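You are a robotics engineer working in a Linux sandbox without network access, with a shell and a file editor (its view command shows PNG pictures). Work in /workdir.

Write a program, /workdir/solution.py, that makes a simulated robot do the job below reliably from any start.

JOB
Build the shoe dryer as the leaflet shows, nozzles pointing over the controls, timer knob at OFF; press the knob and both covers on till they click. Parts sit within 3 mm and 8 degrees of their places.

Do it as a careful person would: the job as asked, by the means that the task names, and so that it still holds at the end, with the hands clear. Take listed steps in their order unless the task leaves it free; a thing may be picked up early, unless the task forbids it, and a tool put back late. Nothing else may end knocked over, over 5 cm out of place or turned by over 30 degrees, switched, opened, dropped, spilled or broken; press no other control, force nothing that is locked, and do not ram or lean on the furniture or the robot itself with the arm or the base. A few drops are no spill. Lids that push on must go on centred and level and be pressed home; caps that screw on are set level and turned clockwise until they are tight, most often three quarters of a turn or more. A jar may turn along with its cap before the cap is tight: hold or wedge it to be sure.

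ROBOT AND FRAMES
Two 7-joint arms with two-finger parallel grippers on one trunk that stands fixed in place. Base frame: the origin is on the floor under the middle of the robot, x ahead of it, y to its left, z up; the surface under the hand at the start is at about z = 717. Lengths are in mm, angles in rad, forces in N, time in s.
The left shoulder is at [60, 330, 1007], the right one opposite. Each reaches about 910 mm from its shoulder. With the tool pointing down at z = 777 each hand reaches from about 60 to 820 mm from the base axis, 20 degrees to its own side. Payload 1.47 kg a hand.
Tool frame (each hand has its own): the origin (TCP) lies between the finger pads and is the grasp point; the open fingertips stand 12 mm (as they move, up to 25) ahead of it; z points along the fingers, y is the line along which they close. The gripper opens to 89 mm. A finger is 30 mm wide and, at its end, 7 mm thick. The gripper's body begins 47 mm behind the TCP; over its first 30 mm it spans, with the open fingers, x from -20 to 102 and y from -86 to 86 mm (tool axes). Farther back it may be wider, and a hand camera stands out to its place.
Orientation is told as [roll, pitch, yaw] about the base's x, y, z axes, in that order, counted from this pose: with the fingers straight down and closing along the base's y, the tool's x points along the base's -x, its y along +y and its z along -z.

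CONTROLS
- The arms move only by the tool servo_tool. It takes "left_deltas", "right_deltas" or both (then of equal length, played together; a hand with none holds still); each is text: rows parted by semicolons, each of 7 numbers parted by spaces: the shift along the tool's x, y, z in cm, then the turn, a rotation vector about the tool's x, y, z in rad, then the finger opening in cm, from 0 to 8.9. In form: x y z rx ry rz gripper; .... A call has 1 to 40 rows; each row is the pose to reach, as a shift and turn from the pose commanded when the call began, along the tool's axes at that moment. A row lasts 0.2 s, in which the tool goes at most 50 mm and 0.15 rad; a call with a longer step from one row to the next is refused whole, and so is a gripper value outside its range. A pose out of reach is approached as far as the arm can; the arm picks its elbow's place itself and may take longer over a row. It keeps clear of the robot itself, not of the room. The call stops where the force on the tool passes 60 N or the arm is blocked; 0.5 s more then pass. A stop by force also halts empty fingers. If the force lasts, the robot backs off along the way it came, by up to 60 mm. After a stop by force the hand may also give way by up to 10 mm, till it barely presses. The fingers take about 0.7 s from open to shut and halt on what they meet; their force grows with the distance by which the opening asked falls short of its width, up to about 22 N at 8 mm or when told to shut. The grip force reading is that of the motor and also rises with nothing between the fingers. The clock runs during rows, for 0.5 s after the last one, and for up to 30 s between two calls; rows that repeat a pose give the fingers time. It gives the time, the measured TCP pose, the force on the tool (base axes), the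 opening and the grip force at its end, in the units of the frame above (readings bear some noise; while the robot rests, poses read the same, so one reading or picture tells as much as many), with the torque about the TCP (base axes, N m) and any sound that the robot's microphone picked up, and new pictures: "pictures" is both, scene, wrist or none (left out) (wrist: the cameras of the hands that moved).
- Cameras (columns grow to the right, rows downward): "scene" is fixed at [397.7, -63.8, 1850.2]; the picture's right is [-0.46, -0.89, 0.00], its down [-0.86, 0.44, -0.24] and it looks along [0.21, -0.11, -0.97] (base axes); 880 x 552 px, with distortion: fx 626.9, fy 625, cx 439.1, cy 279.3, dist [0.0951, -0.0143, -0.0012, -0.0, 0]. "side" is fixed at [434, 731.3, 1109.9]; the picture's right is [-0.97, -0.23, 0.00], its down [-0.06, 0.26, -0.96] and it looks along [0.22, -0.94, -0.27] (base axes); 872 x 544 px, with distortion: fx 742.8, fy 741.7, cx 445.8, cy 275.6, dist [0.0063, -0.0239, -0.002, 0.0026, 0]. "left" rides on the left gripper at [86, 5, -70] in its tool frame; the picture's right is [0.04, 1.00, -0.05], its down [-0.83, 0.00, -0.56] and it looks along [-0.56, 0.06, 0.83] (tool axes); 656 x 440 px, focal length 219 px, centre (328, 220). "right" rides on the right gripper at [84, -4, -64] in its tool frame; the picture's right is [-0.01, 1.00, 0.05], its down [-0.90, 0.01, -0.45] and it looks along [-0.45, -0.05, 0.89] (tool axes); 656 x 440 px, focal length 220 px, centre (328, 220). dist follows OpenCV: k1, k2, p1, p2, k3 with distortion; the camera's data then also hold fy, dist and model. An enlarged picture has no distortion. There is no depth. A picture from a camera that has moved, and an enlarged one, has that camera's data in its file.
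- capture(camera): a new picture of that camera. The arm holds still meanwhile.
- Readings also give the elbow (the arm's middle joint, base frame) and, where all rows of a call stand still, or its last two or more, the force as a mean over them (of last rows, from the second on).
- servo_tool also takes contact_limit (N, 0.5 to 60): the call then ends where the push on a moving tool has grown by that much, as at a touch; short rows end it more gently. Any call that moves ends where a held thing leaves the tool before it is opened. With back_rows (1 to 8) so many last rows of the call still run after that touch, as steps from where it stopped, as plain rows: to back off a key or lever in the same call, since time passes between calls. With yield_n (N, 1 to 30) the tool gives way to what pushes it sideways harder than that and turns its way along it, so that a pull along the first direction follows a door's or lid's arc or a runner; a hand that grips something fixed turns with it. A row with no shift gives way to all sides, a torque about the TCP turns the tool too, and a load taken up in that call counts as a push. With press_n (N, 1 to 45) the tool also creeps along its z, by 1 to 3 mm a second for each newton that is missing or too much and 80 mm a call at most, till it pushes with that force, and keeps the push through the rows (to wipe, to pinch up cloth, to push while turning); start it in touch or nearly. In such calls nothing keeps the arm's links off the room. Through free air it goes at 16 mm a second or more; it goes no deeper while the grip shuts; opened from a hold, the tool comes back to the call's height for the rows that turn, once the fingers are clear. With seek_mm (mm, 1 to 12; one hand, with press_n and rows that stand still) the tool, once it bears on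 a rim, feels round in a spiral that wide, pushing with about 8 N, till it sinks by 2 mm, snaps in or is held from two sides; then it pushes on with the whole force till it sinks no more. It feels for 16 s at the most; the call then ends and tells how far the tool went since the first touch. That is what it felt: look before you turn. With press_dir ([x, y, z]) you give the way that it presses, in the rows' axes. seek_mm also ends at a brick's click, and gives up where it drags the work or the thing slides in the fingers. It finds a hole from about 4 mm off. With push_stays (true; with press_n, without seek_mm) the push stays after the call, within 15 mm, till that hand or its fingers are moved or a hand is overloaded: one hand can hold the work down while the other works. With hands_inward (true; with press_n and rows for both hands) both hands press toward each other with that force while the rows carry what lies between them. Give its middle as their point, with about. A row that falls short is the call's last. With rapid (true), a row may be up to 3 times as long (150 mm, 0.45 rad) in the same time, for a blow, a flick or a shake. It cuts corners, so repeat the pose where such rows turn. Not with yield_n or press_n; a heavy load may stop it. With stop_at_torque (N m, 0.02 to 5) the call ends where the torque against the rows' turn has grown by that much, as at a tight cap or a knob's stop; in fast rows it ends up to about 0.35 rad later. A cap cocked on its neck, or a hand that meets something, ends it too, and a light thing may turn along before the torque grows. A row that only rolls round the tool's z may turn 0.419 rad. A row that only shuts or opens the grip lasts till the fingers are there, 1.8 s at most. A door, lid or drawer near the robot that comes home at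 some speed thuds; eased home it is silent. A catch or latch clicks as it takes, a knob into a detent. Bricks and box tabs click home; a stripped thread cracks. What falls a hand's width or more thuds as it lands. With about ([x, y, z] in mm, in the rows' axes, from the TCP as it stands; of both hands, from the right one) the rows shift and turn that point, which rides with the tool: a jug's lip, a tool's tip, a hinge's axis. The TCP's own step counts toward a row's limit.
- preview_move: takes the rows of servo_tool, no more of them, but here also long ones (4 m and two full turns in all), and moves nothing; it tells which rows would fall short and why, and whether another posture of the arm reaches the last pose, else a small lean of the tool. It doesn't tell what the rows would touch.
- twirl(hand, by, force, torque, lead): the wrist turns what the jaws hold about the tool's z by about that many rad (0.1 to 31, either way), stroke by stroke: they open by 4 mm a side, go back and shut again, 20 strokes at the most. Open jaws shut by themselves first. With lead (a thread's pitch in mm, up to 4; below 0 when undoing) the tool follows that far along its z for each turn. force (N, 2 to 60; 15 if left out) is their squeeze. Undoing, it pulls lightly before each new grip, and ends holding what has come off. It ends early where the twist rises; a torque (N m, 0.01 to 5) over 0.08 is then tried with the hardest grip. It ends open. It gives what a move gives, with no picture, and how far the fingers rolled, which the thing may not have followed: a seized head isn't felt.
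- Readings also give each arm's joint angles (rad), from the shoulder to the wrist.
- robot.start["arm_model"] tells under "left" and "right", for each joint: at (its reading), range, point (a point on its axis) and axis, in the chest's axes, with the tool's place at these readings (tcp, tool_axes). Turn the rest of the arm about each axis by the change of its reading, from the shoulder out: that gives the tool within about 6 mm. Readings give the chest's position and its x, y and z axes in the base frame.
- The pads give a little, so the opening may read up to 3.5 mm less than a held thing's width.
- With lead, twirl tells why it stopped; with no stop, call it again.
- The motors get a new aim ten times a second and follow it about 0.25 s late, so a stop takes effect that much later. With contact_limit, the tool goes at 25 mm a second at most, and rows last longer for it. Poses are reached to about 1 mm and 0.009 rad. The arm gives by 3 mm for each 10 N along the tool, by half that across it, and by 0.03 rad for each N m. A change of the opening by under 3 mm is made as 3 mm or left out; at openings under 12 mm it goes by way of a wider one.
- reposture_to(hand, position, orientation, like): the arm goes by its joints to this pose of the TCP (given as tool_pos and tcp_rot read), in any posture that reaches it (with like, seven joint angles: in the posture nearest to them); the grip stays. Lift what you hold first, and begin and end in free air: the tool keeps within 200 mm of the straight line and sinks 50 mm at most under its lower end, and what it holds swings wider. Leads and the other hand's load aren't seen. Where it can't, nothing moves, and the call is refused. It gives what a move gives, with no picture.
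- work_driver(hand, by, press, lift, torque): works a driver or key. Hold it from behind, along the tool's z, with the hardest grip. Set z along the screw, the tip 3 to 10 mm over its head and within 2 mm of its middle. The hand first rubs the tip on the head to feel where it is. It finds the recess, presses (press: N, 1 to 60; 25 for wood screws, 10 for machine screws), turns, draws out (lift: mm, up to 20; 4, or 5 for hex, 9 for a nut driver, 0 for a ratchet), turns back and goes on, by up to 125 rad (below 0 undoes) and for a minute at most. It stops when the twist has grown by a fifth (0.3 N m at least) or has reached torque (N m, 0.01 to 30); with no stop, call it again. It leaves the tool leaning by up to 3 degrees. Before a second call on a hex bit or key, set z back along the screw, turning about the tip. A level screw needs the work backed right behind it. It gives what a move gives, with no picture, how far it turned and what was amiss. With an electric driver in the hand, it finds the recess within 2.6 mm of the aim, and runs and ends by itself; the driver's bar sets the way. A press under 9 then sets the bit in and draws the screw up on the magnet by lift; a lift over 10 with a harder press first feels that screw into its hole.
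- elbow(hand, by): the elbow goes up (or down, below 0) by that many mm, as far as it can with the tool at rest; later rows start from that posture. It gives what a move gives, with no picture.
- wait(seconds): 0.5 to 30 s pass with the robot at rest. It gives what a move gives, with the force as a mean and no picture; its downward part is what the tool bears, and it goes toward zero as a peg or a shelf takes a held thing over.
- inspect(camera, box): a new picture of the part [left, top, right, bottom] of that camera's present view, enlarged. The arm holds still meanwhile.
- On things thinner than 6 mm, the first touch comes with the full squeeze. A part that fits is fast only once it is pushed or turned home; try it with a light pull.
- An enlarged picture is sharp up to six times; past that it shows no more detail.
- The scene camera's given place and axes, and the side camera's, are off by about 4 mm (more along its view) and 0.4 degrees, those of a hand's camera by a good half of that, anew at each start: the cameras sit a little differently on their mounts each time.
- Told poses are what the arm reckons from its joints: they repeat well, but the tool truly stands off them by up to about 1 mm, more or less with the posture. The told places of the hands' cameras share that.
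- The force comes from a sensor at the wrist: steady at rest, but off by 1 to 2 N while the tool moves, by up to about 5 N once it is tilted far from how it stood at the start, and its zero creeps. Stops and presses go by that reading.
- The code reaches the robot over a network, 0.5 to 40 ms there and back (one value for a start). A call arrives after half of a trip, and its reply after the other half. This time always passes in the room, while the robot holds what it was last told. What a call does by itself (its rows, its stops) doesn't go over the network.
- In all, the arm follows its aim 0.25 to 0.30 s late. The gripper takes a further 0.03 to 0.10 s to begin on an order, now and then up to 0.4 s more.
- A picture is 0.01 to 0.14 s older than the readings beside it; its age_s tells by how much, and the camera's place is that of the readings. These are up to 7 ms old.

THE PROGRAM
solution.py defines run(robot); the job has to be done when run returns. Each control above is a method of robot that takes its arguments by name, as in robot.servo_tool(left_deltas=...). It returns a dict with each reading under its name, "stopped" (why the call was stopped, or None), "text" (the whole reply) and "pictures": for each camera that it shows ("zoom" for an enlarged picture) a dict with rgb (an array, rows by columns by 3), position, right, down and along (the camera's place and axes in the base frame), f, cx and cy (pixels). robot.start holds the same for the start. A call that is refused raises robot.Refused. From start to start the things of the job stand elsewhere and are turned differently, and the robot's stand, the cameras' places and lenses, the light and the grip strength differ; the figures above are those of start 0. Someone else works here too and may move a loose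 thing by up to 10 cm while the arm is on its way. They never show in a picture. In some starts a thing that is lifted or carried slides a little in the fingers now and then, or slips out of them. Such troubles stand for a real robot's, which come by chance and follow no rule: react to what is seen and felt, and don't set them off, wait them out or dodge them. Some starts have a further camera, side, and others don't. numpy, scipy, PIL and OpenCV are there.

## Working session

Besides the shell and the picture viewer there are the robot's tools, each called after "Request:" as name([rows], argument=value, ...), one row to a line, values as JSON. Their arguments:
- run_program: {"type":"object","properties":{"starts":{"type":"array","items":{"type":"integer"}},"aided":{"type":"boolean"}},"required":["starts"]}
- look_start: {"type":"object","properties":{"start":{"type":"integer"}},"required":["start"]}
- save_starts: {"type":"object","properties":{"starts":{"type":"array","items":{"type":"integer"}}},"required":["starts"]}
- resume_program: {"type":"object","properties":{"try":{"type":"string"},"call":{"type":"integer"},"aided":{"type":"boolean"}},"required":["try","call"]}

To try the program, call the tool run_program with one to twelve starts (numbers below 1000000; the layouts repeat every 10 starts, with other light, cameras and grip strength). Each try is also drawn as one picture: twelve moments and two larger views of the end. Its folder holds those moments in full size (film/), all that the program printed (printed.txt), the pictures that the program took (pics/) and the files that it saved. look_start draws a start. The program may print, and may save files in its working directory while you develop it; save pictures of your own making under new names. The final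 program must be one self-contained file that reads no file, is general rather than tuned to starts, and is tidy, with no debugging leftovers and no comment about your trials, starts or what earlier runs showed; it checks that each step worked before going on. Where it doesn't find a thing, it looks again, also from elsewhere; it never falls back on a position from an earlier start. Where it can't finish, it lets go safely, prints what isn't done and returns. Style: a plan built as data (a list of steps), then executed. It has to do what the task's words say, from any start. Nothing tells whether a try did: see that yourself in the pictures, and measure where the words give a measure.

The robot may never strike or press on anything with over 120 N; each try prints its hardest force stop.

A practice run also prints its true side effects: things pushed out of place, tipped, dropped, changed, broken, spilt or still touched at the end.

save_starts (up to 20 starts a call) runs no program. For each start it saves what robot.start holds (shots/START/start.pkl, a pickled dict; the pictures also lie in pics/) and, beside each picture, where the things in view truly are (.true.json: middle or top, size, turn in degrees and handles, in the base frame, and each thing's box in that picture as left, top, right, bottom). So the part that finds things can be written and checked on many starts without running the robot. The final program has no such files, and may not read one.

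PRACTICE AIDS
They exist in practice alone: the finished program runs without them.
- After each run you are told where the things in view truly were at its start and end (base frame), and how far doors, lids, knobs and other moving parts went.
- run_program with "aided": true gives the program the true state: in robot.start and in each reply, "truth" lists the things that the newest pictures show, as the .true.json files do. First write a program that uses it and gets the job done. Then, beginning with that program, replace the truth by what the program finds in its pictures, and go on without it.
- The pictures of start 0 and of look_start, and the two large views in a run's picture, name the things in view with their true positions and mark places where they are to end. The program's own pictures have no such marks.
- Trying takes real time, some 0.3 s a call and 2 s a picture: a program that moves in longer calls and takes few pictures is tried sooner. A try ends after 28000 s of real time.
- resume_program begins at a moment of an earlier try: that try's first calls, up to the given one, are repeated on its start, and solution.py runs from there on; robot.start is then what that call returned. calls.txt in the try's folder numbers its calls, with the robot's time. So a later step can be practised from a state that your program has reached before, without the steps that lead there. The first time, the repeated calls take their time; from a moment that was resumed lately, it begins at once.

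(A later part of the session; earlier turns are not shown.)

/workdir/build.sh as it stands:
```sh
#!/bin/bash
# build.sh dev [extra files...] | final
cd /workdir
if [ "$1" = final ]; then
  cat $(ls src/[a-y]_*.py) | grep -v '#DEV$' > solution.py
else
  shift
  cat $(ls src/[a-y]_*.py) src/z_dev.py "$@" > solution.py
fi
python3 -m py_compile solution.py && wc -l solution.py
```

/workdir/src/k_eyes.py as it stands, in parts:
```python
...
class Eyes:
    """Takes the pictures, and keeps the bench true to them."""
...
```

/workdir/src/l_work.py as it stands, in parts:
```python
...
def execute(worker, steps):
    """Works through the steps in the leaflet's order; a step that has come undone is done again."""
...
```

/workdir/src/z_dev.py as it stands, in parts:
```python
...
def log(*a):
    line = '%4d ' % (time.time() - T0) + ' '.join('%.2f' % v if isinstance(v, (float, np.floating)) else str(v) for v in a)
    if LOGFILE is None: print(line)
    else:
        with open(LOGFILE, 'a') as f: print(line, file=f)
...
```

View /workdir/runs/029_start225/film.png

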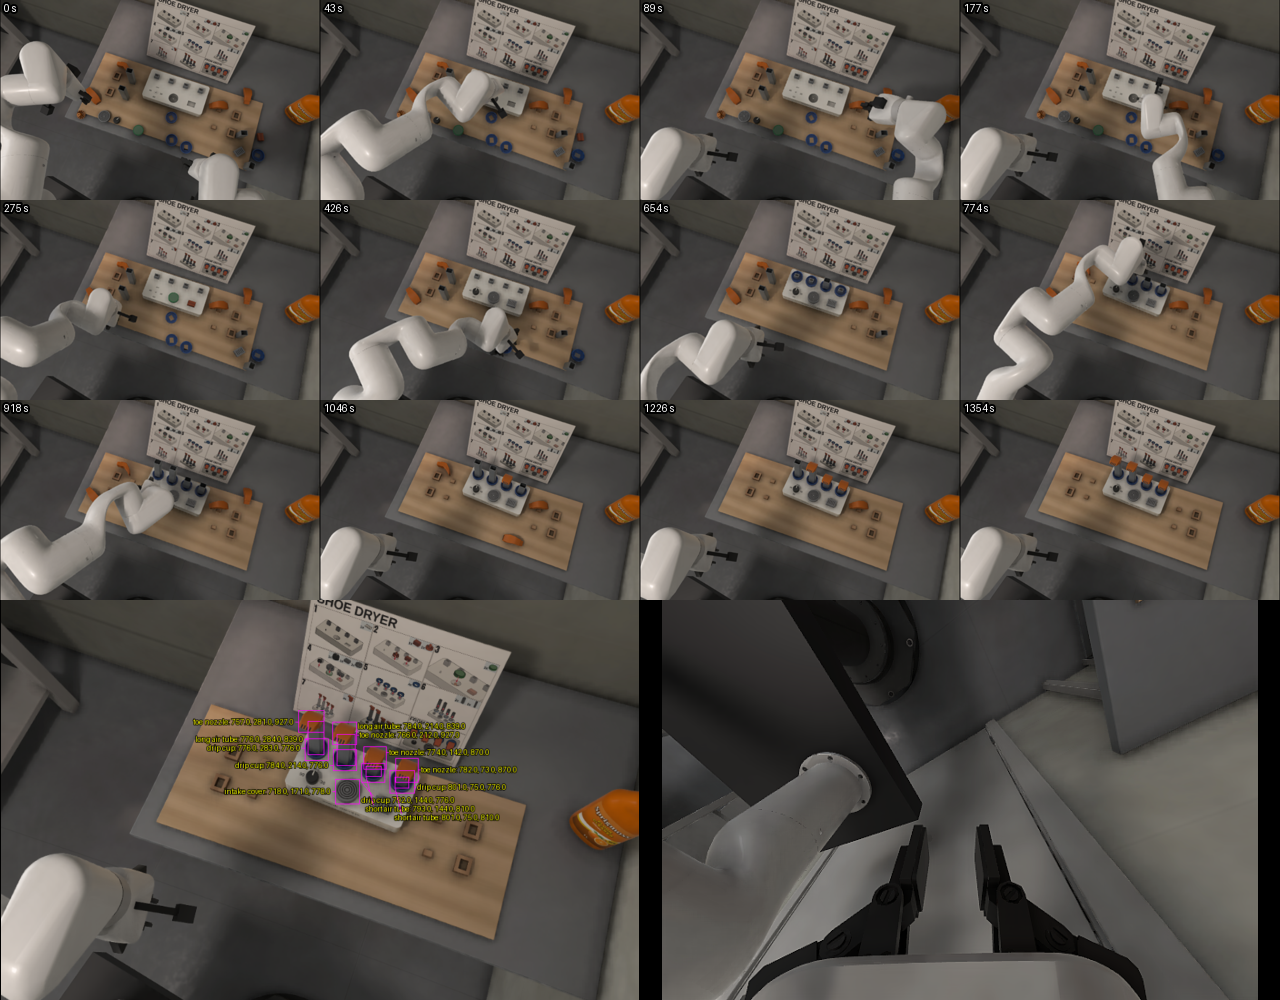

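```bash
cd /workdir && cp -r src bak/src_14 && cat > dev/x_press.py <<'EOF'

def experiment(worker, steps):
    real = Eyes.misfit; count = [0]
    def misfit(self, arm, thing, spot):
        aside, above, angle = real(self, arm, thing, spot); count[0] += 1
        return (2.0 if count[0] % 2 else aside), above, angle
    Eyes.misfit = misfit
    execute(worker, steps)
EOF
./build.sh dev dev/x_press.py; echo '{"try":"028_start225","call":581,"turns":4}' > dev/cfg.json
```

```text
2861 solution.py
```

Request:
resume_program(try="028_start225", call=581)

```text
start 225: the program ran to its end; ended at 867 s after 171 calls; force stops 0; side effects: none; picture: runs/030_start225/film.png
truly, at the start (base frame, mm): fan wheel middle [443.0, 501.0, 733.0], turned 98.0 degrees; air filter middle [509.0, 235.0, 731.0], turned 38.0 degrees; cedar block middle [752.0, -251.0, 726.0], turned 31.0 degrees; drip cup middle [634.0, 134.0, 730.0], turned 58.0 degrees; long air tube middle [699.0, 380.0, 790.0], turned -76.0 degrees; toe nozzle middle [730.0, 449.0, 740.0], turned -74.0 degrees; drip cup middle [545.0, 83.0, 730.0], turned -148.0 degrees; long air tube middle [615.0, 366.0, 790.0], turned 100.0 degrees; toe nozzle middle [547.0, 503.0, 732.0], turned -23.0 degrees; drip cup middle [548.0, 12.0, 730.0], turned -155.0 degrees; short air tube middle [605.0, -249.0, 762.0], turned 4.0 degrees; toe nozzle middle [900.0, -121.0, 728.0], turned 110.0 degrees; drip cup middle [675.0, -274.0, 722.0], turned 94.0 degrees; short air tube middle [711.0, -169.0, 762.0], turned -61.0 degrees; toe nozzle middle [789.0, -29.0, 733.0], turned 31.0 degrees; intake cover middle [489.0, 402.0, 733.0], turned -159.0 degrees
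truly, at the end (base frame, mm): fan wheel middle [710.0, 166.0, 752.0], turned -170.0 degrees; air filter middle [710.0, 166.0, 774.0], turned -164.0 degrees; cedar block middle [725.0, 82.0, 771.0], turned 100.0 degrees; drip cup middle [798.0, 75.0, 776.0], turned -80.0 degrees; long air tube middle [773.0, 213.0, 839.0], turned -80.0 degrees; toe nozzle middle [730.0, 449.0, 740.0], turned -74.0 degrees; drip cup middle [774.0, 213.0, 776.0], turned -81.0 degrees; long air tube middle [761.0, 282.0, 839.0], turned 100.0 degrees; toe nozzle middle [767.0, 141.0, 870.0], turned -80.0 degrees; drip cup middle [786.0, 144.0, 776.0], turned -80.0 degrees; short air tube middle [786.0, 144.0, 810.0], turned 100.0 degrees; toe nozzle middle [900.0, -121.0, 728.0], turned 110.0 degrees; drip cup middle [762.0, 282.0, 776.0], turned 100.0 degrees; short air tube middle [798.0, 75.0, 810.0], turned -80.0 degrees; toe nozzle middle [790.0, -29.0, 733.0], turned 31.0 degrees; intake cover middle [710.0, 166.0, 778.0], turned -19.0 degrees
end dev stop
['nozzle', 'nozzle', 'nozzle']
```

```bash
cd /workdir && grep -A12 "lowered" runs/030_start225/log.txt | cut -c1-170 | head -60; echo '{}' > dev/cfg.json; echo; sed -n '/^1676 ====/,/^1833 ====/p' runs/028_start224/log.txt | grep -v "review" | cut -c1-200 | head -60
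```

```text
 614   lowered 23.94 -0.16
 615    #604 t=716 l 1  at [770.2 212.2 885.8] err [ 0.  -0.1 -0.4] 0.003 o 37.20 F [-0.1 -0.7 -0.6] elb 3  
 616    #605 t=718 l 6  at [762.1 210.9 930.6] err [-0.3  0.2  0.1] 0.003 o 37.20 F [-0.2 -0.7 -1. ] elb 3  
 617   seat base 0.95 1227.02 0.20 [-0.06 -0.15 -0.33] [ 0.14 -0.23 -0.  ] 6
 618   misfit long tube 0.81 537.47 [ 0.34  0.23 -0.28] [0.15 0.1  0.12] 7 
 620    #609 t=721 l 9  at [ 762.4  210.5 1010.3] err [ 0.  -0.2 -0.2] 0.003 o 37.20 F [-0.1 -0.7 -0.7] elb 1  
 621    #610 t=722 l 3  at [776.3 213.2 958.3] err [ 0.  -0.5  0.7] 0.004 o 0.00 F [-0.2 -0.7 -0.7] elb 6  
 622    #611 t=724 l 5 {'contact_limit': 3} at [780.7 214.1 943.7] err [-0.   0.4  0.5] 0.004 o 0.00 F [-0.3 -0.8 -0.3] elb 6  
 626    #612 t=726 l 10 {'contact_limit': 3} at [781.3 214.1 930.2] err [0.6 0.4 9. ] 0.001 o 0.00 F [-0.2 -0.7  0.4] elb 6 stopped in row 9 (left hand): the force on the
 634    #613 t=727 l 4 {'press_n': 10, 'press_dir': [-0.47, -0.03, 0.88]} at [780.6 214.  929.7] err [-0.7 -0.1 -0.5] 0.013 o 0.00 F [ 0.9 -0.2  8.7] elb 7  
 638    #614 t=728 l 3  at [782.2 213.2 936. ] err [ 1.5 -0.5 -2.2] 0.014 o 0.00 F [-0.1 -0.6 -0.6] elb 7  
 639    #615 t=730 l 5  at [777.  213.3 975.5] err [ 2.2 -0.4 -1.9] 0.012 o 0.00 F [ 0.  -0.7 -0.7] elb 6  
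 640   seat base 0.94 1215.40 0.26 [ 0.09 -0.04  0.06] [ 0.25 -0.19 -0.03] 8
--
 680   lowered 25.38 -0.41
 682    #643 t=760 l 1  at [758.5 281.5 904.1] err [-0.5 -1.4 -3. ] 0.009 o 37.20 F [ 0.  -0.7 -0.3] elb 7  
 683    #644 t=762 l 6  at [750.6 279.6 948.6] err [-0.3 -1.6 -2.7] 0.009 o 37.20 F [ 0.  -0.7 -0.6] elb 6  
 684   seat base 0.96 1072.81 0.25 [0.02 0.08 0.23] [ 0.11 -0.26  0.03] 18
 685   misfit long tube 0.84 519.64 [-0.63  0.43 -0.46] [ 1.09 -0.13 -0.6 ] 19 
 686    #648 t=763 l 3  at [762.8 282.9 955.4] err [-0.3 -0.7 -2. ] 0.005 o 0.00 F [ 0.  -1.  -0.2] elb 2  
 687    #649 t=765 l 5 {'contact_limit': 3} at [767.5 284.5 940. ] err [ 0.2 -0.3 -3.1] 0.006 o 0.00 F [-0.1 -0.8 -0.6] elb 2  
 691    #650 t=767 l 10 {'contact_limit': 3} at [767.8 283.7 929.9] err [ 0.5 -1.1  8.8] 0.005 o 0.00 F [ 0.1 -0.6  0.6] elb 2 stopped in row 8 (left hand): the force on 
 697    #651 t=768 l 4 {'press_n': 10, 'press_dir': [-0.47, -0.06, 0.88]} at [767.4 283.7 929.5] err [-0.4  0.  -0.4] 0.010 o 0.00 F [ 0.5 -0.2  8.5] elb 2  
 701    #652 t=769 l 3  at [767.6 284.5 936. ] err [ 0.3 -0.3 -2.1] 0.013 o 0.00 F [ 0.1 -0.5 -0.6] elb 2  
 702    #653 t=771 l 5  at [763.  283.1 974.8] err [ 1.4 -0.1 -2.4] 0.013 o 0.00 F [-0.2 -0.9 -0.7] elb 2  
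 703   seat base 0.94 1040.47 0.40 [-0.28  0.08  0.48] [ 0.19 -0.2   0.  ] 20
 703   misfit long tube 0.81 438.16 [-0.77  0.28 -0.44] [ 1.1   0.03 -0.36] 21 
--
 746   lowered 19.00 -0.11
 748    #690 t=807 l 1  at [687.2 447.4 801.2] err [ 0.1  0.1 -0.4] 0.005 o 54.00 F [ 0.1 -0.6 -0.3] elb 8  
 750    #691 t=809 l 6  at [681.5 476.2 836.4] err [-0.4  0.1  0.7] 0.003 o 54.00 F [ 0.  -0.6 -0.5] elb 5  
 752    #692 t=811 l 6  at [593.9 441.7 877. ] err [-0.5 -1.  -0.3] 0.006 o 30.00 F [-0.1 -0.7 -0.3] elb 9  
 753    #693 t=812 l 6  at [498.3 405.5 922.4] err [-0.6 -0.7 -0.1] 0.002 o 30.00 F [-0.4 -0.7 -0.9] elb 0  
 754    #694 t=814 l 6  at [402.9 369.6 968.1] err [-0.5 -0.1  0.3] 0.002 o 30.00 F [-0.2 -0.9 -0.5] elb 19  
 755    #695 t=816 l 5  at [ 323.5  339.3 1005.4] err [-0.4  0.1 -0.2] 0.005 o 30.00 F [ 0.  -0.6 -0.7] elb 36  
 755    #696 t=817 l 2  at [ 299.9  330.1 1016.5] err [-0.1  0.  -0.4] 0.004 o 30.00 F [-0.3 -0.8 -0.6] elb 42  
 756   base 0.98 [ 0.21 -0.03 -0.  ] 0.02
 758   review nozzle False 0.80 323.50 [-0.   -0.08 -0.06]
 758   review nozzle False 0.86 260.04 [ 0.27 -0.68  0.05]
 762 ==== turn 3 call 703 done 14 missing []
 762 MOVE nozzle left cost 3.16 lean 20>20 w 37.90 open [54. 47.] tips [  0.  -16.1  42.8] from [684.1 460.7 725.4] yaw 9.6 tilt 0.8 to seat [785.4 144.5 834.2] yaw -80.0
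--
 794   lowered 19.68 -0.72
 796    #726 t=848 l 1  at [760.8 140.4 899.7] err [-0.   0.   0.1] 0.005 o 47.20 F [-0.3 -0.8 -0.3] elb 4  
 797    #727 t=850 l 6  at [745.6 138.  941.9] err [-0.1  0.2  0. ] 0.005 o 47.20 F [-0.2 -0.7 -0.5] elb 5  
 798   seat base 0.92 920.18 0.28 [ 0.09  0.33 -0.7 ] [0.01 0.06 0.01] 39
 798   misfit nozzle 0.96 396.24 [ 0.07 -0.03  0.96] [-0.1  -0.18  0.37] 40 
 800    #731 t=852 l 9  at [ 745.4  137.4 1021.5] err [-0.3 -0.4 -0.4] 0.005 o 47.20 F [-0.2 -0.7 -0.7] elb 4  
 801    #732 t=854 l 3  at [746.9 139.6 960.5] err [ 0.1 -0.1 -0.7] 0.005 o 0.00 F [-0.3 -0.7 -0.1] elb 3  
 802    #733 t=855 l 5 {'contact_limit': 3} at [751.1 141.4 946.8] err [ 0.   0.6 -0. ] 0.003 o 0.00 F [-0.2 -0.7 -0.3] elb 3  
 807    #734 t=858 l 10 {'contact_limit': 3} at [750.9 140.8 934.2] err [-0.2 -0.   9.4] 0.004 o 0.00 F [-0.5 -0.8  0. ] elb 3 stopped in row 8 (left hand): the force on 
 814    #735 t=859 l 4 {'press_n': 10, 'press_dir': [-0.45, -0.1, 0.89]} at [749.9 140.3 933.8] err [-1.  -0.5 -0.4] 0.009 o 0.00 F [-4.5  0.   9.7] elb 3  
 819    #736 t=860 l 3  at [751.  140.8 939.4] err [-0.1 -0.  -2.4] 0.006 o 0.00 F [-0.1 -0.7 -0.9] elb 2  
 820    #737 t=862 l 5  at [745.3 139.4 978.4] err [-0.   0.1 -2.5] 0.007 o 0.00 F [-0.2 -0.8 -0.8] elb 3  
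 821   seat base 0.92 1012.23 0.27 [ 0.07  0.27 -0.62] [-0.06  0.05  0.02] 41

1676 ==== turn 26 call 1034 done 17 missing []
1680 MOVE nozzle left cost 16.48 lean 59>25 w 29.46 open [49. 55.] tips [-1.2  5.9 14. ] from [685.2 332.7 749.3] yaw -138.1 tilt 91.3 to board [ 650.4 -206.1  727.8] yaw -172.5 tilt 61.2 short 0.00
1683    #1035 t=1232 l 2  at [344.  338.3 989.7] err [ 0.5 -0.5 -0.4] 0.006 o 49.60 F [-0.5  0.   0.4] elb 34  ['stops so far: 3']
1684    #1036 t=1233 l 3  at [431.1 356.4 937.3] err [ 0.9 -0.1  0.9] 0.005 o 49.60 F [-0.2  0.4  0.5] elb 25  ['stops so far: 3']
1685 reposture left -0.34 0.02 25.86 1.83 1.33 0.38 t=1234.1
1685    #1038 t=1235 l 3  at [516.9 373.5 882.8] err [ 0.  -0.6  0. ] 0.005 o 49.60 F [0.  0.5 0.3] elb 2  ['stops so far: 3']
1686    #1039 t=1237 l 5  at [661.  403.  792.8] err [-0.3 -0.5 -0.6] 0.002 o 49.60 F [-0.4  0.3 -0.1] elb 2  ['stops so far: 3']
1687    #1040 t=1238 l 1  at [675.7 405.8 785.8] err [-0.  -0.6  1.4] 0.003 o 49.60 F [-0.6  0.   0.8] elb 4  ['stops so far: 3']
1688   close nozzle 0.37 234.82 1.23 [ 5.98  5.23 -1.43] [691.2 337.9 747.8] yaw -132.4 tilt 90.5 189 
1705 TROUBLE the nozzle cannot be put in place as it lies
1715    #1042 t=1257 l 5  at [545.  379.6 864.6] err [-0.7 -0.4 -0.3] 0.004 o 29.60 F [-0.5  0.4  0.5] elb 2  ['stops so far: 3']
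1716    #1043 t=1258 l 3  at [458.8 362.3 919.2] err [-0.3 -0.   0.6] 0.004 o 29.60 F [-0.4  0.1  0.2] elb 0  ['stops so far: 3']
1716    #1044 t=1259 l 2  at [400.9 350.6 954.5] err [-0.4  0.   0.2] 0.004 o 29.60 F [-0.6  0.2  0.5] elb 3  ['stops so far: 3']
1717    #1045 t=1260 l 3  at [ 314.6  332.9 1007.9] err [-0.  -0.  -0.1] 0.008 o 29.60 F [-0.5 -0.1 -0.1] elb 33  ['stops so far: 3']
1717    #1046 t=1261 l 1  at [ 300.1  329.8 1017.1] err [-0.1 -0.2  0.2] 0.003 o 29.60 F [-0.4 -0.2  0.3] elb 42  ['stops so far: 3']
1719   base 0.94 [-0.01  0.01 -0.  ] 0.00
1723 ==== turn 27 call 1052 done 17 missing []
1739    #1053 t=1273 l 6  at [465.7 333.7 921.3] err [ 0.1 -0.8 -0.1] 0.002 o 0.00 F [-0.2 -0.5 -0.1] elb 16  ['stops so far: 3']
1740 reposture left 0.36 0.01 16.96 0.65 0.81 0.36 t=1274.4
1741    #1055 t=1276 l 6  at [631.5 338.3 824.8] err [ 0.5 -0.7 -1. ] 0.006 o 0.00 F [-0.2 -0.1  0. ] elb 9  ['stops so far: 3']
1742   close nozzle 0.82 232.96 0.56 [-0.39 -0.67  0.01] [687.6 333.8 734.2] yaw -49.2 tilt 84.0 193 
1742 TROUBLE no nozzle could be found and taken
1743    #1057 t=1279 l 6  at [466.6 334.2 921.5] err [ 1.  -0.3  0.1] 0.003 o 30.00 F [ 0.   0.1 -0.2] elb 2  ['stops so far: 3']
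1744    #1058 t=1281 l 6  at [ 300.8  329.7 1017.5] err [ 0.6 -0.3  0.6] 0.004 o 30.00 F [-0.2  0.  -0.2] elb 29  ['stops so far: 3']
1746   base 0.95 [-0.02  0.01 -0.  ] 0.00
1750 ==== turn 28 call 1064 done 17 missing []
1763 MOVE nozzle left cost 9.56 lean 14>56 w 23.65 open [40. 29.] tips [ 8.   0.  15.4] from [687.6 333.8 734.5] yaw -49.2 tilt 84.0 to board [617.4  43.7 732.7] yaw -127.5 tilt 64.1 short 0.00
1771    #1065 t=1297 l 6  at [466.7 340.4 923.1] err [ 0.2 -0.3  0.2] 0.003 o 40.00 F [ 0.   0.1 -0.1] elb 12  ['stops so far: 3']
1772 reposture left -0.19 0.03 12.83 2.49 0.33 0.23 t=1298.3
1773    #1067 t=1300 l 6  at [648.6 352.5 820.5] err [0.6 0.  0.1] 0.005 o 40.00 F [-0.2  0.1 -0.2] elb 3  ['stops so far: 3']
1773    #1068 t=1301 l 1  at [662.9 353.3 812.8] err [-0.2 -0.1  0.9] 0.005 o 40.00 F [-0.3  0.1 -0.1] elb 4  ['stops so far: 3']
1774   close nozzle 0.82 210.98 0.78 [ 0.14  0.81 -1.75] [687.7 334.6 732.7] yaw -52.7 tilt 81.9 196 
1777 MOVE nozzle left cost 9.03 lean 12>56 w 23.65 open [40. 29.] tips [ 8.   0.  15.4] from [687.7 334.6 733.6] yaw -52.7 tilt 81.9 to board [617.4  43.7 732.7] yaw -127.5 tilt 64.1 short 0.00
1779    #1070 t=1305 l 2  at [666.3 350.9 802.2] err [-0.2  0.4 -0.1] 0.001 o 40.00 F [-0.5 -0.4 -0.5] elb 1  ['stops so far: 3']
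1780    #1071 t=1307 l 10 {'contact_limit': 5} at [672.4 345.7 768.8] err [-0.3 -0.4  0.7] 0.003 o 40.00 F [-0.3  0.1  0.2] elb 3  ['stops so far: 3']
1782    #1072 t=1308 l 1  at [672.4 345.8 768.6] err [-0.3 -0.3  0.5] 0.003 o 23.70 F [-0.3  0.1  0. ] elb 3  ['stops so far: 3']
1784    #1073 t=1310 l 7 {'contact_limit': 20} at [672.3 345.8 798.6] err [-0.4 -0.3  0.5] 0.003 o 23.70 F [-0.4  0.1 -0.2] elb 2  ['stops so far: 3']
1784   in hand nozzle 0.81 141.74 0.93 [ 0.23  0.33 -0.24] [-1.4   2.57 -0.37] 197 
1786    #1075 t=1312 l 3  at [669.  331.2 805.4] err [ 0.6  0.6 -0.5] 0.005 o 23.70 F [-0.4 -0.3  0.3] elb 0  ['stops so far: 3']
1787    #1076 t=1314 l 1  at [660.3 301.6 805.9] err [0.5 1.9 0. ] 0.003 o 23.70 F [-0.5 -0.1  0.1] elb 7  ['stops so far: 3']
1788    #1077 t=1314 l 1  at [650.8 269.4 805. ] err [-0.4  0.7 -0.9] 0.002 o 23.70 F [-0.9  0.1 -0.1] elb 23  ['stops so far: 3']
1789    #1078 t=1316 l 1  at [643.3 238.5 805.4] err [ 0.7  0.8 -0.5] 0.004 o 23.70 F [-0.3  0.1 -0.2] elb 46  ['stops so far: 3']
1790 reposture left -0.35 -0.13 46.31 17.25 1.12 0.28 t=1317.1
1791    #1080 t=1318 l 2  at [626.3 176.8 805.7] err [ 1.   1.1 -0.2] 0.002 o 23.70 F [ 0.  -0.1  0. ] elb 49  ['stops so far: 3']
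1793 reposture left -0.43 -0.11 49.24 12.27 1.61 0.32 t=1320.0
1794    #1082 t=1321 l 2  at [608.3 113.8 806.1] err [0.2 0.  0.2] 0.004 o 23.70 F [-0.5 -0.3 -0.2] elb 12  ['stops so far: 3']
1795    #1083 t=1322 l 5  at [586.2  35.8 780.6] err [-0.3 -0.5 -0.3] 0.002 o 23.70 F [-0.2  0.   0. ] elb 11  ['stops so far: 3']
1796   in hand nozzle 0.80 140.11 0.88 [-0.49  0.21  0.23] [-0.39 -0.41  0.15] 198 
1798    #1085 t=1324 l 4  at [586.4  36.4 759.6] err [-0.3 -0.2 -0.5] 0.003 o 23.70 F [-0.4 -0.2  0.1] elb 13  ['stops so far: 3']
1801    #1086 t=1326 l 5 {'contact_limit': 3} at [586.2  36.4 757.1] err [-0.5 -0.2  2.4] 0.010 o 23.70 F [-0.3  0.4  0.6] elb 13 stopped in row 5 (left hand): the force on the tool changed by as much
1803    #1087 t=1326 l 1  at [586.2  36.3 757.5] err [ 0.  -0.1  0.4] 0.013 o 29.60 F [ 0.  -0.1  0.9] elb 13  ['stops so far: 3']
1806    #1088 t=1329 l 8  at [574.1  19.8 757.1] err [ 0.1 -0.7  0. ] 0.013 o 29.60 F [-0.2  0.2 -0.3] elb 10  ['stops so far: 3']
1807    #1089 t=1330 l 6  at [541.5  -0.7 780.2] err [-0.2  0.2  0.2] 0.013 o 29.60 F [-0.3 -0.1  0.1] elb 4  ['stops so far: 3']
1808    #1090 t=1332 l 4  at [481.2  83.1 838.2] err [-0.1  1.2 -1. ] 0.010 o 29.60 F [-0.1 -0.1 -0.3] elb 0  ['stops so far: 3']
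1809    #1091 t=1333 l 2  at [446.6 130.4 871.6] err [-0.2  1.3 -1.5] 0.011 o 29.60 F [-0.1 -0.1  0.3] elb 0  ['stops so far: 3']
1809    #1092 t=1334 l 1  at [429.2 154.6 888.5] err [-0.4  1.8 -1.5] 0.008 o 29.60 F [ 0.1  0.  -0.2] elb 3  ['stops so far: 3']
1810    #1093 t=1335 l 2  at [395.  201.5 921.4] err [-0.1  1.5 -2.4] 0.012 o 29.60 F [0.  0.2 0. ] elb 21  ['stops so far: 3']
1811    #1094 t=1336 l 2  at [360.1 249.9 955.1] err [-0.5  2.6 -2.6] 0.012 o 29.60 F [-0.3  0.2  0.3] elb 63  ['stops so far: 3']
1811 reposture left -0.29 -0.03 63.81 6.65 0.24 0.30 t=1337.0
1812    #1096 t=1338 l 1  at [342.8 270.9 974.3] err [-0.5 -0.  -0.3] 0.001 o 29.60 F [ 0.2 -0.1 -0.1] elb 22  ['stops so far: 3']
```

```bash
cd /workdir && cat > dev/t_tip.py <<'EOF'
import re,glob
for f in sorted(glob.glob('/workdir/runs/*/log.txt')):
    n=int(f.split('/')[3][:3])
    if n<12: continue
    turns=open(f).read().split('==== turn')
    mv=[[l for l in t.splitlines() if 'MOVE' in l] for t in turns]
    for k,m in enumerate(mv):
        if not m: continue
        g=re.search(r'MOVE (.*?) (left|right) .*lean (\S+) w (\S+) .*from (.*?) to board (.*) tilt (\S+) short',m[-1])
        if g and not any(abs(float(g[7])-t)<0.7 for t in (0,61.2,84.2,90,180)):
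            nxt=next((x[-1] for x in mv[k+1:] if x),'')
            h=re.search(r'MOVE (.*?) (left|right).*from (.*?) to (\w+)',nxt)
            print(f.split('/')[3],g[1],g[3],g[4],'|',g[5],'->',g[6],g[7],'| next',h and (h[1],h[3],h[4]),'TROUBLE' in turns[k])
EOF
python3 dev/t_tip.py
```

```text
012_start0 nozzle 44>61 23.12 | [610.1  -4.9 768.1] yaw 46.2 tilt 139.6 -> [ 595.  -171.   807.3] yaw -12.6 121.0 | next ('nozzle', '[ 580.4 -131.4  732.6] yaw 11.8 tilt 61.2', 'holder') False
012_start0 nozzle 14>52 23.12 | [ 578.2 -360.7  739.5] yaw -25.9 tilt 84.7 -> [ 548.9 -185.4  739.2] yaw 77.4 65.1 | next ('nozzle', '[ 551.3 -169.9  739.4] yaw 25.6 tilt 84.6', 'board') False
012_start0 nozzle 14>52 23.12 | [ 551.3 -169.9  739.4] yaw 25.6 tilt 84.6 -> [ 548.9 -185.4  739.2] yaw 77.4 65.1 | next ('nozzle', '[ 552.  -171.6  739.5] yaw 25.7 tilt 84.5', 'board') False
012_start0 nozzle 14>52 23.12 | [ 552.  -171.6  739.5] yaw 25.7 tilt 84.5 -> [ 548.9 -185.4  739.2] yaw 77.4 65.1 | next ('nozzle', '[ 548.9 -185.7  739.3] yaw 77.3 tilt 64.8', 'holder') False
012_start0 nozzle 14>52 23.12 | [ 551.9 -171.7  739.6] yaw 26.2 tilt 84.6 -> [ 548.9 -185.4  739.2] yaw 77.4 65.1 | next ('nozzle', '[ 551.  -168.3  739.5] yaw 24.8 tilt 84.6', 'board') False
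012_start0 nozzle 14>52 23.12 | [ 551.  -168.3  739.5] yaw 24.8 tilt 84.6 -> [ 548.9 -185.4  739.2] yaw 77.4 65.1 | next ('nozzle', '[ 549.1 -185.9  739.7] yaw 77.1 tilt 65.1', 'holder') False
012_start0 nozzle 14>52 23.12 | [ 551.9 -169.7  739.6] yaw 24.4 tilt 84.6 -> [ 548.9 -185.4  739.2] yaw 77.4 65.1 | next ('nozzle', '[ 549.1 -185.3  739.8] yaw 77.2 tilt 65.0', 'holder') False
012_start0 nozzle 14>52 23.12 | [ 552.3 -171.9  739.5] yaw 24.2 tilt 84.6 -> [ 548.9 -185.4  739.2] yaw 77.4 65.1 | next ('nozzle', '[ 549.7 -185.4  739.6] yaw 77.7 tilt 65.0', 'holder') False
012_start0 nozzle 14>52 23.12 | [ 551.4 -172.3  739.6] yaw 25.8 tilt 84.6 -> [ 548.9 -185.4  739.2] yaw 77.4 65.1 | next ('nozzle', '[ 551.  -181.2  739.2] yaw 25.1 tilt 84.5', 'board') False
012_start0 nozzle 14>52 23.12 | [ 551.  -181.2  739.2] yaw 25.1 tilt 84.5 -> [ 548.9 -185.4  739.2] yaw 77.4 65.1 | next ('nozzle', '[ 551.2 -170.1  739.1] yaw 23.4 tilt 84.6', 'board') False
012_start0 nozzle 14>52 23.12 | [ 551.2 -170.1  739.1] yaw 23.4 tilt 84.6 -> [ 548.9 -185.4  739.2] yaw 77.4 65.1 | next ('nozzle', '[ 549.2 -185.3  740.2] yaw 77.4 tilt 65.4', 'holder') False
012_start0 nozzle 14>52 23.12 | [ 552.6 -170.8  739.5] yaw 22.1 tilt 84.6 -> [ 548.9 -185.4  739.2] yaw 77.4 65.1 | next ('nozzle', '[ 548.9 -185.2  739.5] yaw 77.2 tilt 64.7', 'holder') False
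012_start0 nozzle 14>52 23.12 | [ 551.4 -171.2  739.8] yaw 26.7 tilt 84.6 -> [ 548.9 -185.4  739.2] yaw 77.4 65.1 | next ('nozzle', '[ 549.2 -185.4  739.5] yaw 77.1 tilt 64.8', 'holder') False
012_start0 nozzle 14>52 23.12 | [ 552.1 -171.1  739.5] yaw 23.2 tilt 84.6 -> [ 548.9 -185.4  739.2] yaw 77.4 65.1 | next ('nozzle', '[ 549.1 -185.3  740.2] yaw 77.1 tilt 65.1', 'holder') False
012_start0 nozzle 14>52 23.12 | [ 552.  -170.3  739.7] yaw 24.3 tilt 84.6 -> [ 548.9 -185.4  739.2] yaw 77.4 65.1 | next ('nozzle', '[ 551.5 -171.5  739.3] yaw 27.1 tilt 84.5', 'board') False
012_start0 nozzle 14>52 23.12 | [ 551.5 -171.5  739.3] yaw 27.1 tilt 84.5 -> [ 548.9 -185.4  739.2] yaw 77.4 65.1 | next ('nozzle', '[ 549.7 -181.8  739.6] yaw 25.9 tilt 84.5', 'board') False
012_start0 nozzle 14>52 23.12 | [ 549.7 -181.8  739.6] yaw 25.9 tilt 84.5 -> [ 548.9 -185.4  739.2] yaw 77.4 65.1 | next ('nozzle', '[ 550.  -182.8  739.5] yaw 27.3 tilt 84.4', 'board') False
012_start0 nozzle 14>52 23.12 | [ 550.  -182.8  739.5] yaw 27.3 tilt 84.4 -> [ 548.9 -185.4  739.2] yaw 77.4 65.1 | next None True
015_start15 nozzle 10>61 22.74 | [562.9 -96.7 733.7] yaw 91.6 tilt 80.4 -> [594.  -34.2 744.6] yaw 10.0 62.8 | next None True
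016_start15 fan wheel 5>9 13.34 | [445.4 501.3 720.1] yaw 8.0 tilt 16.0 -> [602.7 -80.1 733.5] yaw -80.0 27.6 | next ('fan wheel', '[602.7 -79.8 723.2] yaw 5.1 tilt 0.2', 'seat') False
016_start18 timer knob 29>22 29.52 | [ 428.2 -329.5  726.1] yaw -27.0 tilt 90.0 -> [599.6  -5.8 728.3] yaw 3.0 37.2 | next None True
017_start25 nozzle 14>56 22.71 | [736.6 483.3 738.5] yaw -84.7 tilt 84.8 -> [595.5  39.8 736.5] yaw 9.8 63.8 | next ('nozzle', '[612.   44.  738.4] yaw -52.9 tilt 84.7', 'board') False
017_start25 nozzle 14>56 22.71 | [612.   44.  738.4] yaw -52.9 tilt 84.7 -> [595.5  39.8 736.5] yaw 9.8 63.8 | next ('nozzle', '[579.4  40.6 731.9] yaw 13.0 tilt 60.8', 'holder') False
017_start26 nozzle 21>56 22.37 | [539.6 206.5 740.5] yaw -23.3 tilt 90.6 -> [581.9  43.3 736.6] yaw 3.8 63.8 | next ('nozzle', '[570.4  43.9 731.9] yaw 6.9 tilt 57.7', 'holder') False
017_start28 nozzle 13>56 22.34 | [722.1 305.  732. ] yaw 47.2 tilt 83.0 -> [626.4 -29.7 730.8] yaw -131.5 63.8 | next ('nozzle', '[622.9 -38.3 726.2] yaw -132.2 tilt 59.2', 'holder') False
017_start28 nozzle 14>56 22.34 | [579.4  35.4 732.5] yaw -52.3 tilt 84.7 -> [593.3  38.1 730.8] yaw 3.5 63.8 | next ('nozzle', '[585.2  39.3 726.2] yaw 3.5 tilt 60.8', 'holder') False
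021_start12 long tube 19>31 27.76 | [665.3 156.7 720.6] yaw 99.5 tilt 0.0 -> [ 985.9 -441.7  732.2] yaw -96.9 51.6 | next ('long tube', '[ 632.3 -154.   720. ] yaw -170.3 tilt 0.2', 'seat') False
021_start24 nozzle 13>56 23.68 | [683.9 328.3 733.9] yaw -55.8 tilt 83.4 -> [626.1 -19.4 732.6] yaw -127.7 63.8 | next ('nozzle', '[625.  -25.9 727.8] yaw -128.0 tilt 60.8', 'holder') False
021_start37 long tube 9>38 29.81 | [ 732.4 -148.9  735.6] yaw 57.6 tilt 0.1 -> [915.8   4.4 744.3] yaw 108.4 28.6 | next ('long tube', '[ 808.  -196.5  735.6] yaw 57.5 tilt 0.0', 'seat') False
021_start47 long tube 9>41 23.66 | [ 731.8 -149.4  736.8] yaw 57.4 tilt 0.1 -> [968.3 -44.3 747.5] yaw -71.2 40.1 | next ('long tube', '[ 807.1 -197.2  736.8] yaw 57.4 tilt 0.1', 'seat') False
022_start105 nozzle 14>56 22.72 | [741.5 482.3 738.5] yaw -72.2 tilt 84.9 -> [598.   39.1 736.1] yaw 10.0 63.8 | next ('nozzle', '[587.9  39.3 731.5] yaw 11.6 tilt 60.8', 'holder') False
022_start37 long tube 10>38 29.82 | [ 732.8 -148.5  734.8] yaw 57.5 tilt 0.1 -> [916.    5.  743.5] yaw 108.4 28.6 | next ('short tube', '[ 583.8 -379.7  734.8] yaw 56.4 tilt 0.1', 'seat') False
022_start37 nozzle 14>56 23.94 | [ 493.1 -556.4  748.7] yaw -72.8 tilt 84.8 -> [ 521.2 -283.3  746.3] yaw 57.4 63.8 | next ('nozzle', '[ 506.1 -300.9  741.4] yaw 64.0 tilt 60.8', 'board') False
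022_start47 long tube 9>41 23.67 | [ 732.  -149.7  736.6] yaw 57.3 tilt 0.1 -> [968.6 -44.7 747.2] yaw -71.2 40.1 | next ('short tube', '[ 583.6 -380.3  736.6] yaw 56.2 tilt 0.2', 'seat') False
024_start110 nozzle 13>56 23.28 | [588.2  43.  737.8] yaw 96.4 tilt 82.9 -> [682.8 159.4 736.3] yaw -103.0 63.8 | next ('nozzle', '[676.4 183.5 732.1] yaw -103.1 tilt 65.1', 'holder') False
024_start111 fan wheel 14>26 39.88 | [618.3 100.3 762.1] yaw -57.1 tilt 134.1 -> [552.7 273.8 759.6] yaw -178.0 96.6 | next ('fan wheel', '[545.7 274.6 759.6] yaw -178.0 tilt 90.0', 'seat') False
024_start111 nozzle 61>52 28.46 | [795.3 422.3 780.4] yaw -168.3 tilt 139.3 -> [554.8 -15.7 808.1] yaw 139.7 108.4 | next ('nozzle', '[548.4 -22.6 745.8] yaw 139.3 tilt 59.7', 'holder') False
024_start115 nozzle 13>56 22.80 | [743.6 487.2 736.6] yaw -74.0 tilt 83.6 -> [582.6  38.3 735.3] yaw 10.2 63.8 | next ('nozzle', '[578.5  39.2 731.9] yaw 9.6 tilt 60.8', 'holder') False
024_start116 nozzle 7>56 22.31 | [581.6 -36.1 737.6] yaw -128.8 tilt 77.2 -> [619.7 -26.7 737.9] yaw -131.4 63.8 | next ('nozzle', '[630.8 -15.4 739.2] yaw -75.2 tilt 83.6', 'board') False
024_start116 nozzle 13>56 22.31 | [630.8 -15.4 739.2] yaw -75.2 tilt 83.6 -> [619.7 -26.7 737.9] yaw -131.4 63.8 | next ('nozzle', '[616.5 -33.  733.3] yaw -131.9 tilt 59.5', 'holder') False
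024_start118 nozzle 8>56 22.31 | [717.1 313.7 731.6] yaw 53.6 tilt 78.8 -> [627.6 -28.7 731.7] yaw -131.6 63.8 | next ('nozzle', '[711.9 280.8 730.3] yaw 7.1 tilt 63.0', 'holder') True
024_start118 nozzle 2>38 22.31 | [711.4 306.2 733.4] yaw 17.2 tilt 72.7 -> [557.7  -2.6 731.3] yaw 93.4 63.3 | next ('nozzle', '[553.5   8.2 727.2] yaw 93.2 tilt 60.8', 'holder') False
025_start118 nozzle 9>10 27.79 | [696.7  -2.1 761. ] yaw 108.2 tilt 139.4 -> [600.2 -37.9 761.2] yaw 3.4 140.1 | next ('nozzle', '[601.8 -40.2 761.4] yaw 3.0 tilt 139.7', 'board') False
026_start204 nozzle 24>10 29.41 | [724.3  -6.7 807. ] yaw -94.0 tilt 105.5 -> [580.4  92.5 764.2] yaw -172.6 140.1 | next ('nozzle', '[658.1  -2.6 728.3] yaw -15.7 tilt 59.7', 'holder') False
026_start212 long tube 20>31 27.70 | [665.7 158.8 721.9] yaw 100.3 tilt 0.5 -> [ 986.9 -412.6  733.4] yaw -96.4 51.6 | next ('short tube', '[ 786.8 -285.9  721.7] yaw 103.3 tilt 0.1', 'board') False
026_start212 nozzle 14>20 36.99 | [702.3 188.4 741.5] yaw 96.9 tilt 105.8 -> [598.9 120.8 761.8] yaw -170.1 140.1 | next ('nozzle', '[584.8 123.1 761.9] yaw -169.9 tilt 139.5', 'board') False
026_start217 long tube 9>38 29.88 | [ 733.1 -150.1  734.5] yaw 57.9 tilt 0.5 -> [919.1   4.8 743.1] yaw 109.2 28.6 | next ('short tube', '[ 584.6 -380.6  734.4] yaw 56.4 tilt 0.1', 'seat') False
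027_start212 nozzle 21>20 27.70 | [690.7 -68.4 761.6] yaw -3.3 tilt 138.3 -> [609.6 -28.5 762.2] yaw 9.9 140.0 | next ('nozzle', '[609.1 -27.1 762.1] yaw 10.4 tilt 139.7', 'board') False
027_start212 nozzle 60>56 27.70 | [609.1 -27.1 762.1] yaw 10.4 tilt 139.7 -> [577.5  26.2 784. ] yaw 54.9 103.9 | next ('nozzle', '[569.2  30.6 727.6] yaw 54.7 tilt 61.1', 'holder') False
028_start224 nozzle 12>56 23.65 | [687.7 334.6 733.6] yaw -52.7 tilt 81.9 -> [617.4  43.7 732.7] yaw -127.5 64.1 | next ('nozzle', '[627.8  54.8 733.9] yaw -85.8 tilt 83.1', 'board') False
028_start224 nozzle 13>56 23.65 | [627.8  54.8 733.9] yaw -85.8 tilt 83.1 -> [617.4  43.7 732.7] yaw -127.5 64.1 | next ('nozzle', '[608.1  27.8 727.8] yaw -132.5 tilt 61.2', 'holder') False
028_start226 nozzle 15>56 22.36 | [614.3 136.7 740.1] yaw 47.9 tilt 85.1 -> [583.5  44.5 737.9] yaw 3.8 64.1 | next ('nozzle', '[569.4  47.  733.4] yaw 6.3 tilt 60.6', 'holder') False
028_start227 long tube 9>38 29.91 | [ 732.6 -148.2  736.8] yaw 57.6 tilt 0.3 -> [920.1   2.4 745. ] yaw 109.0 28.6 | next ('long tube', '[ 807.7 -196.1  736.4] yaw 58.0 tilt 0.5', 'board') False
028_start227 long tube 29>21 29.91 | [ 807.7 -196.1  736.4] yaw 58.0 tilt 0.5 -> [923.5 -97.  748.6] yaw -71.4 51.6 | next ('short tube', '[ 583.3 -380.8  736.4] yaw 56.1 tilt 0.3', 'seat') False
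```

```bash
cd /workdir && echo '{}' > dev/cfg.json && ./build.sh dev
```

```text
2853 solution.py
```

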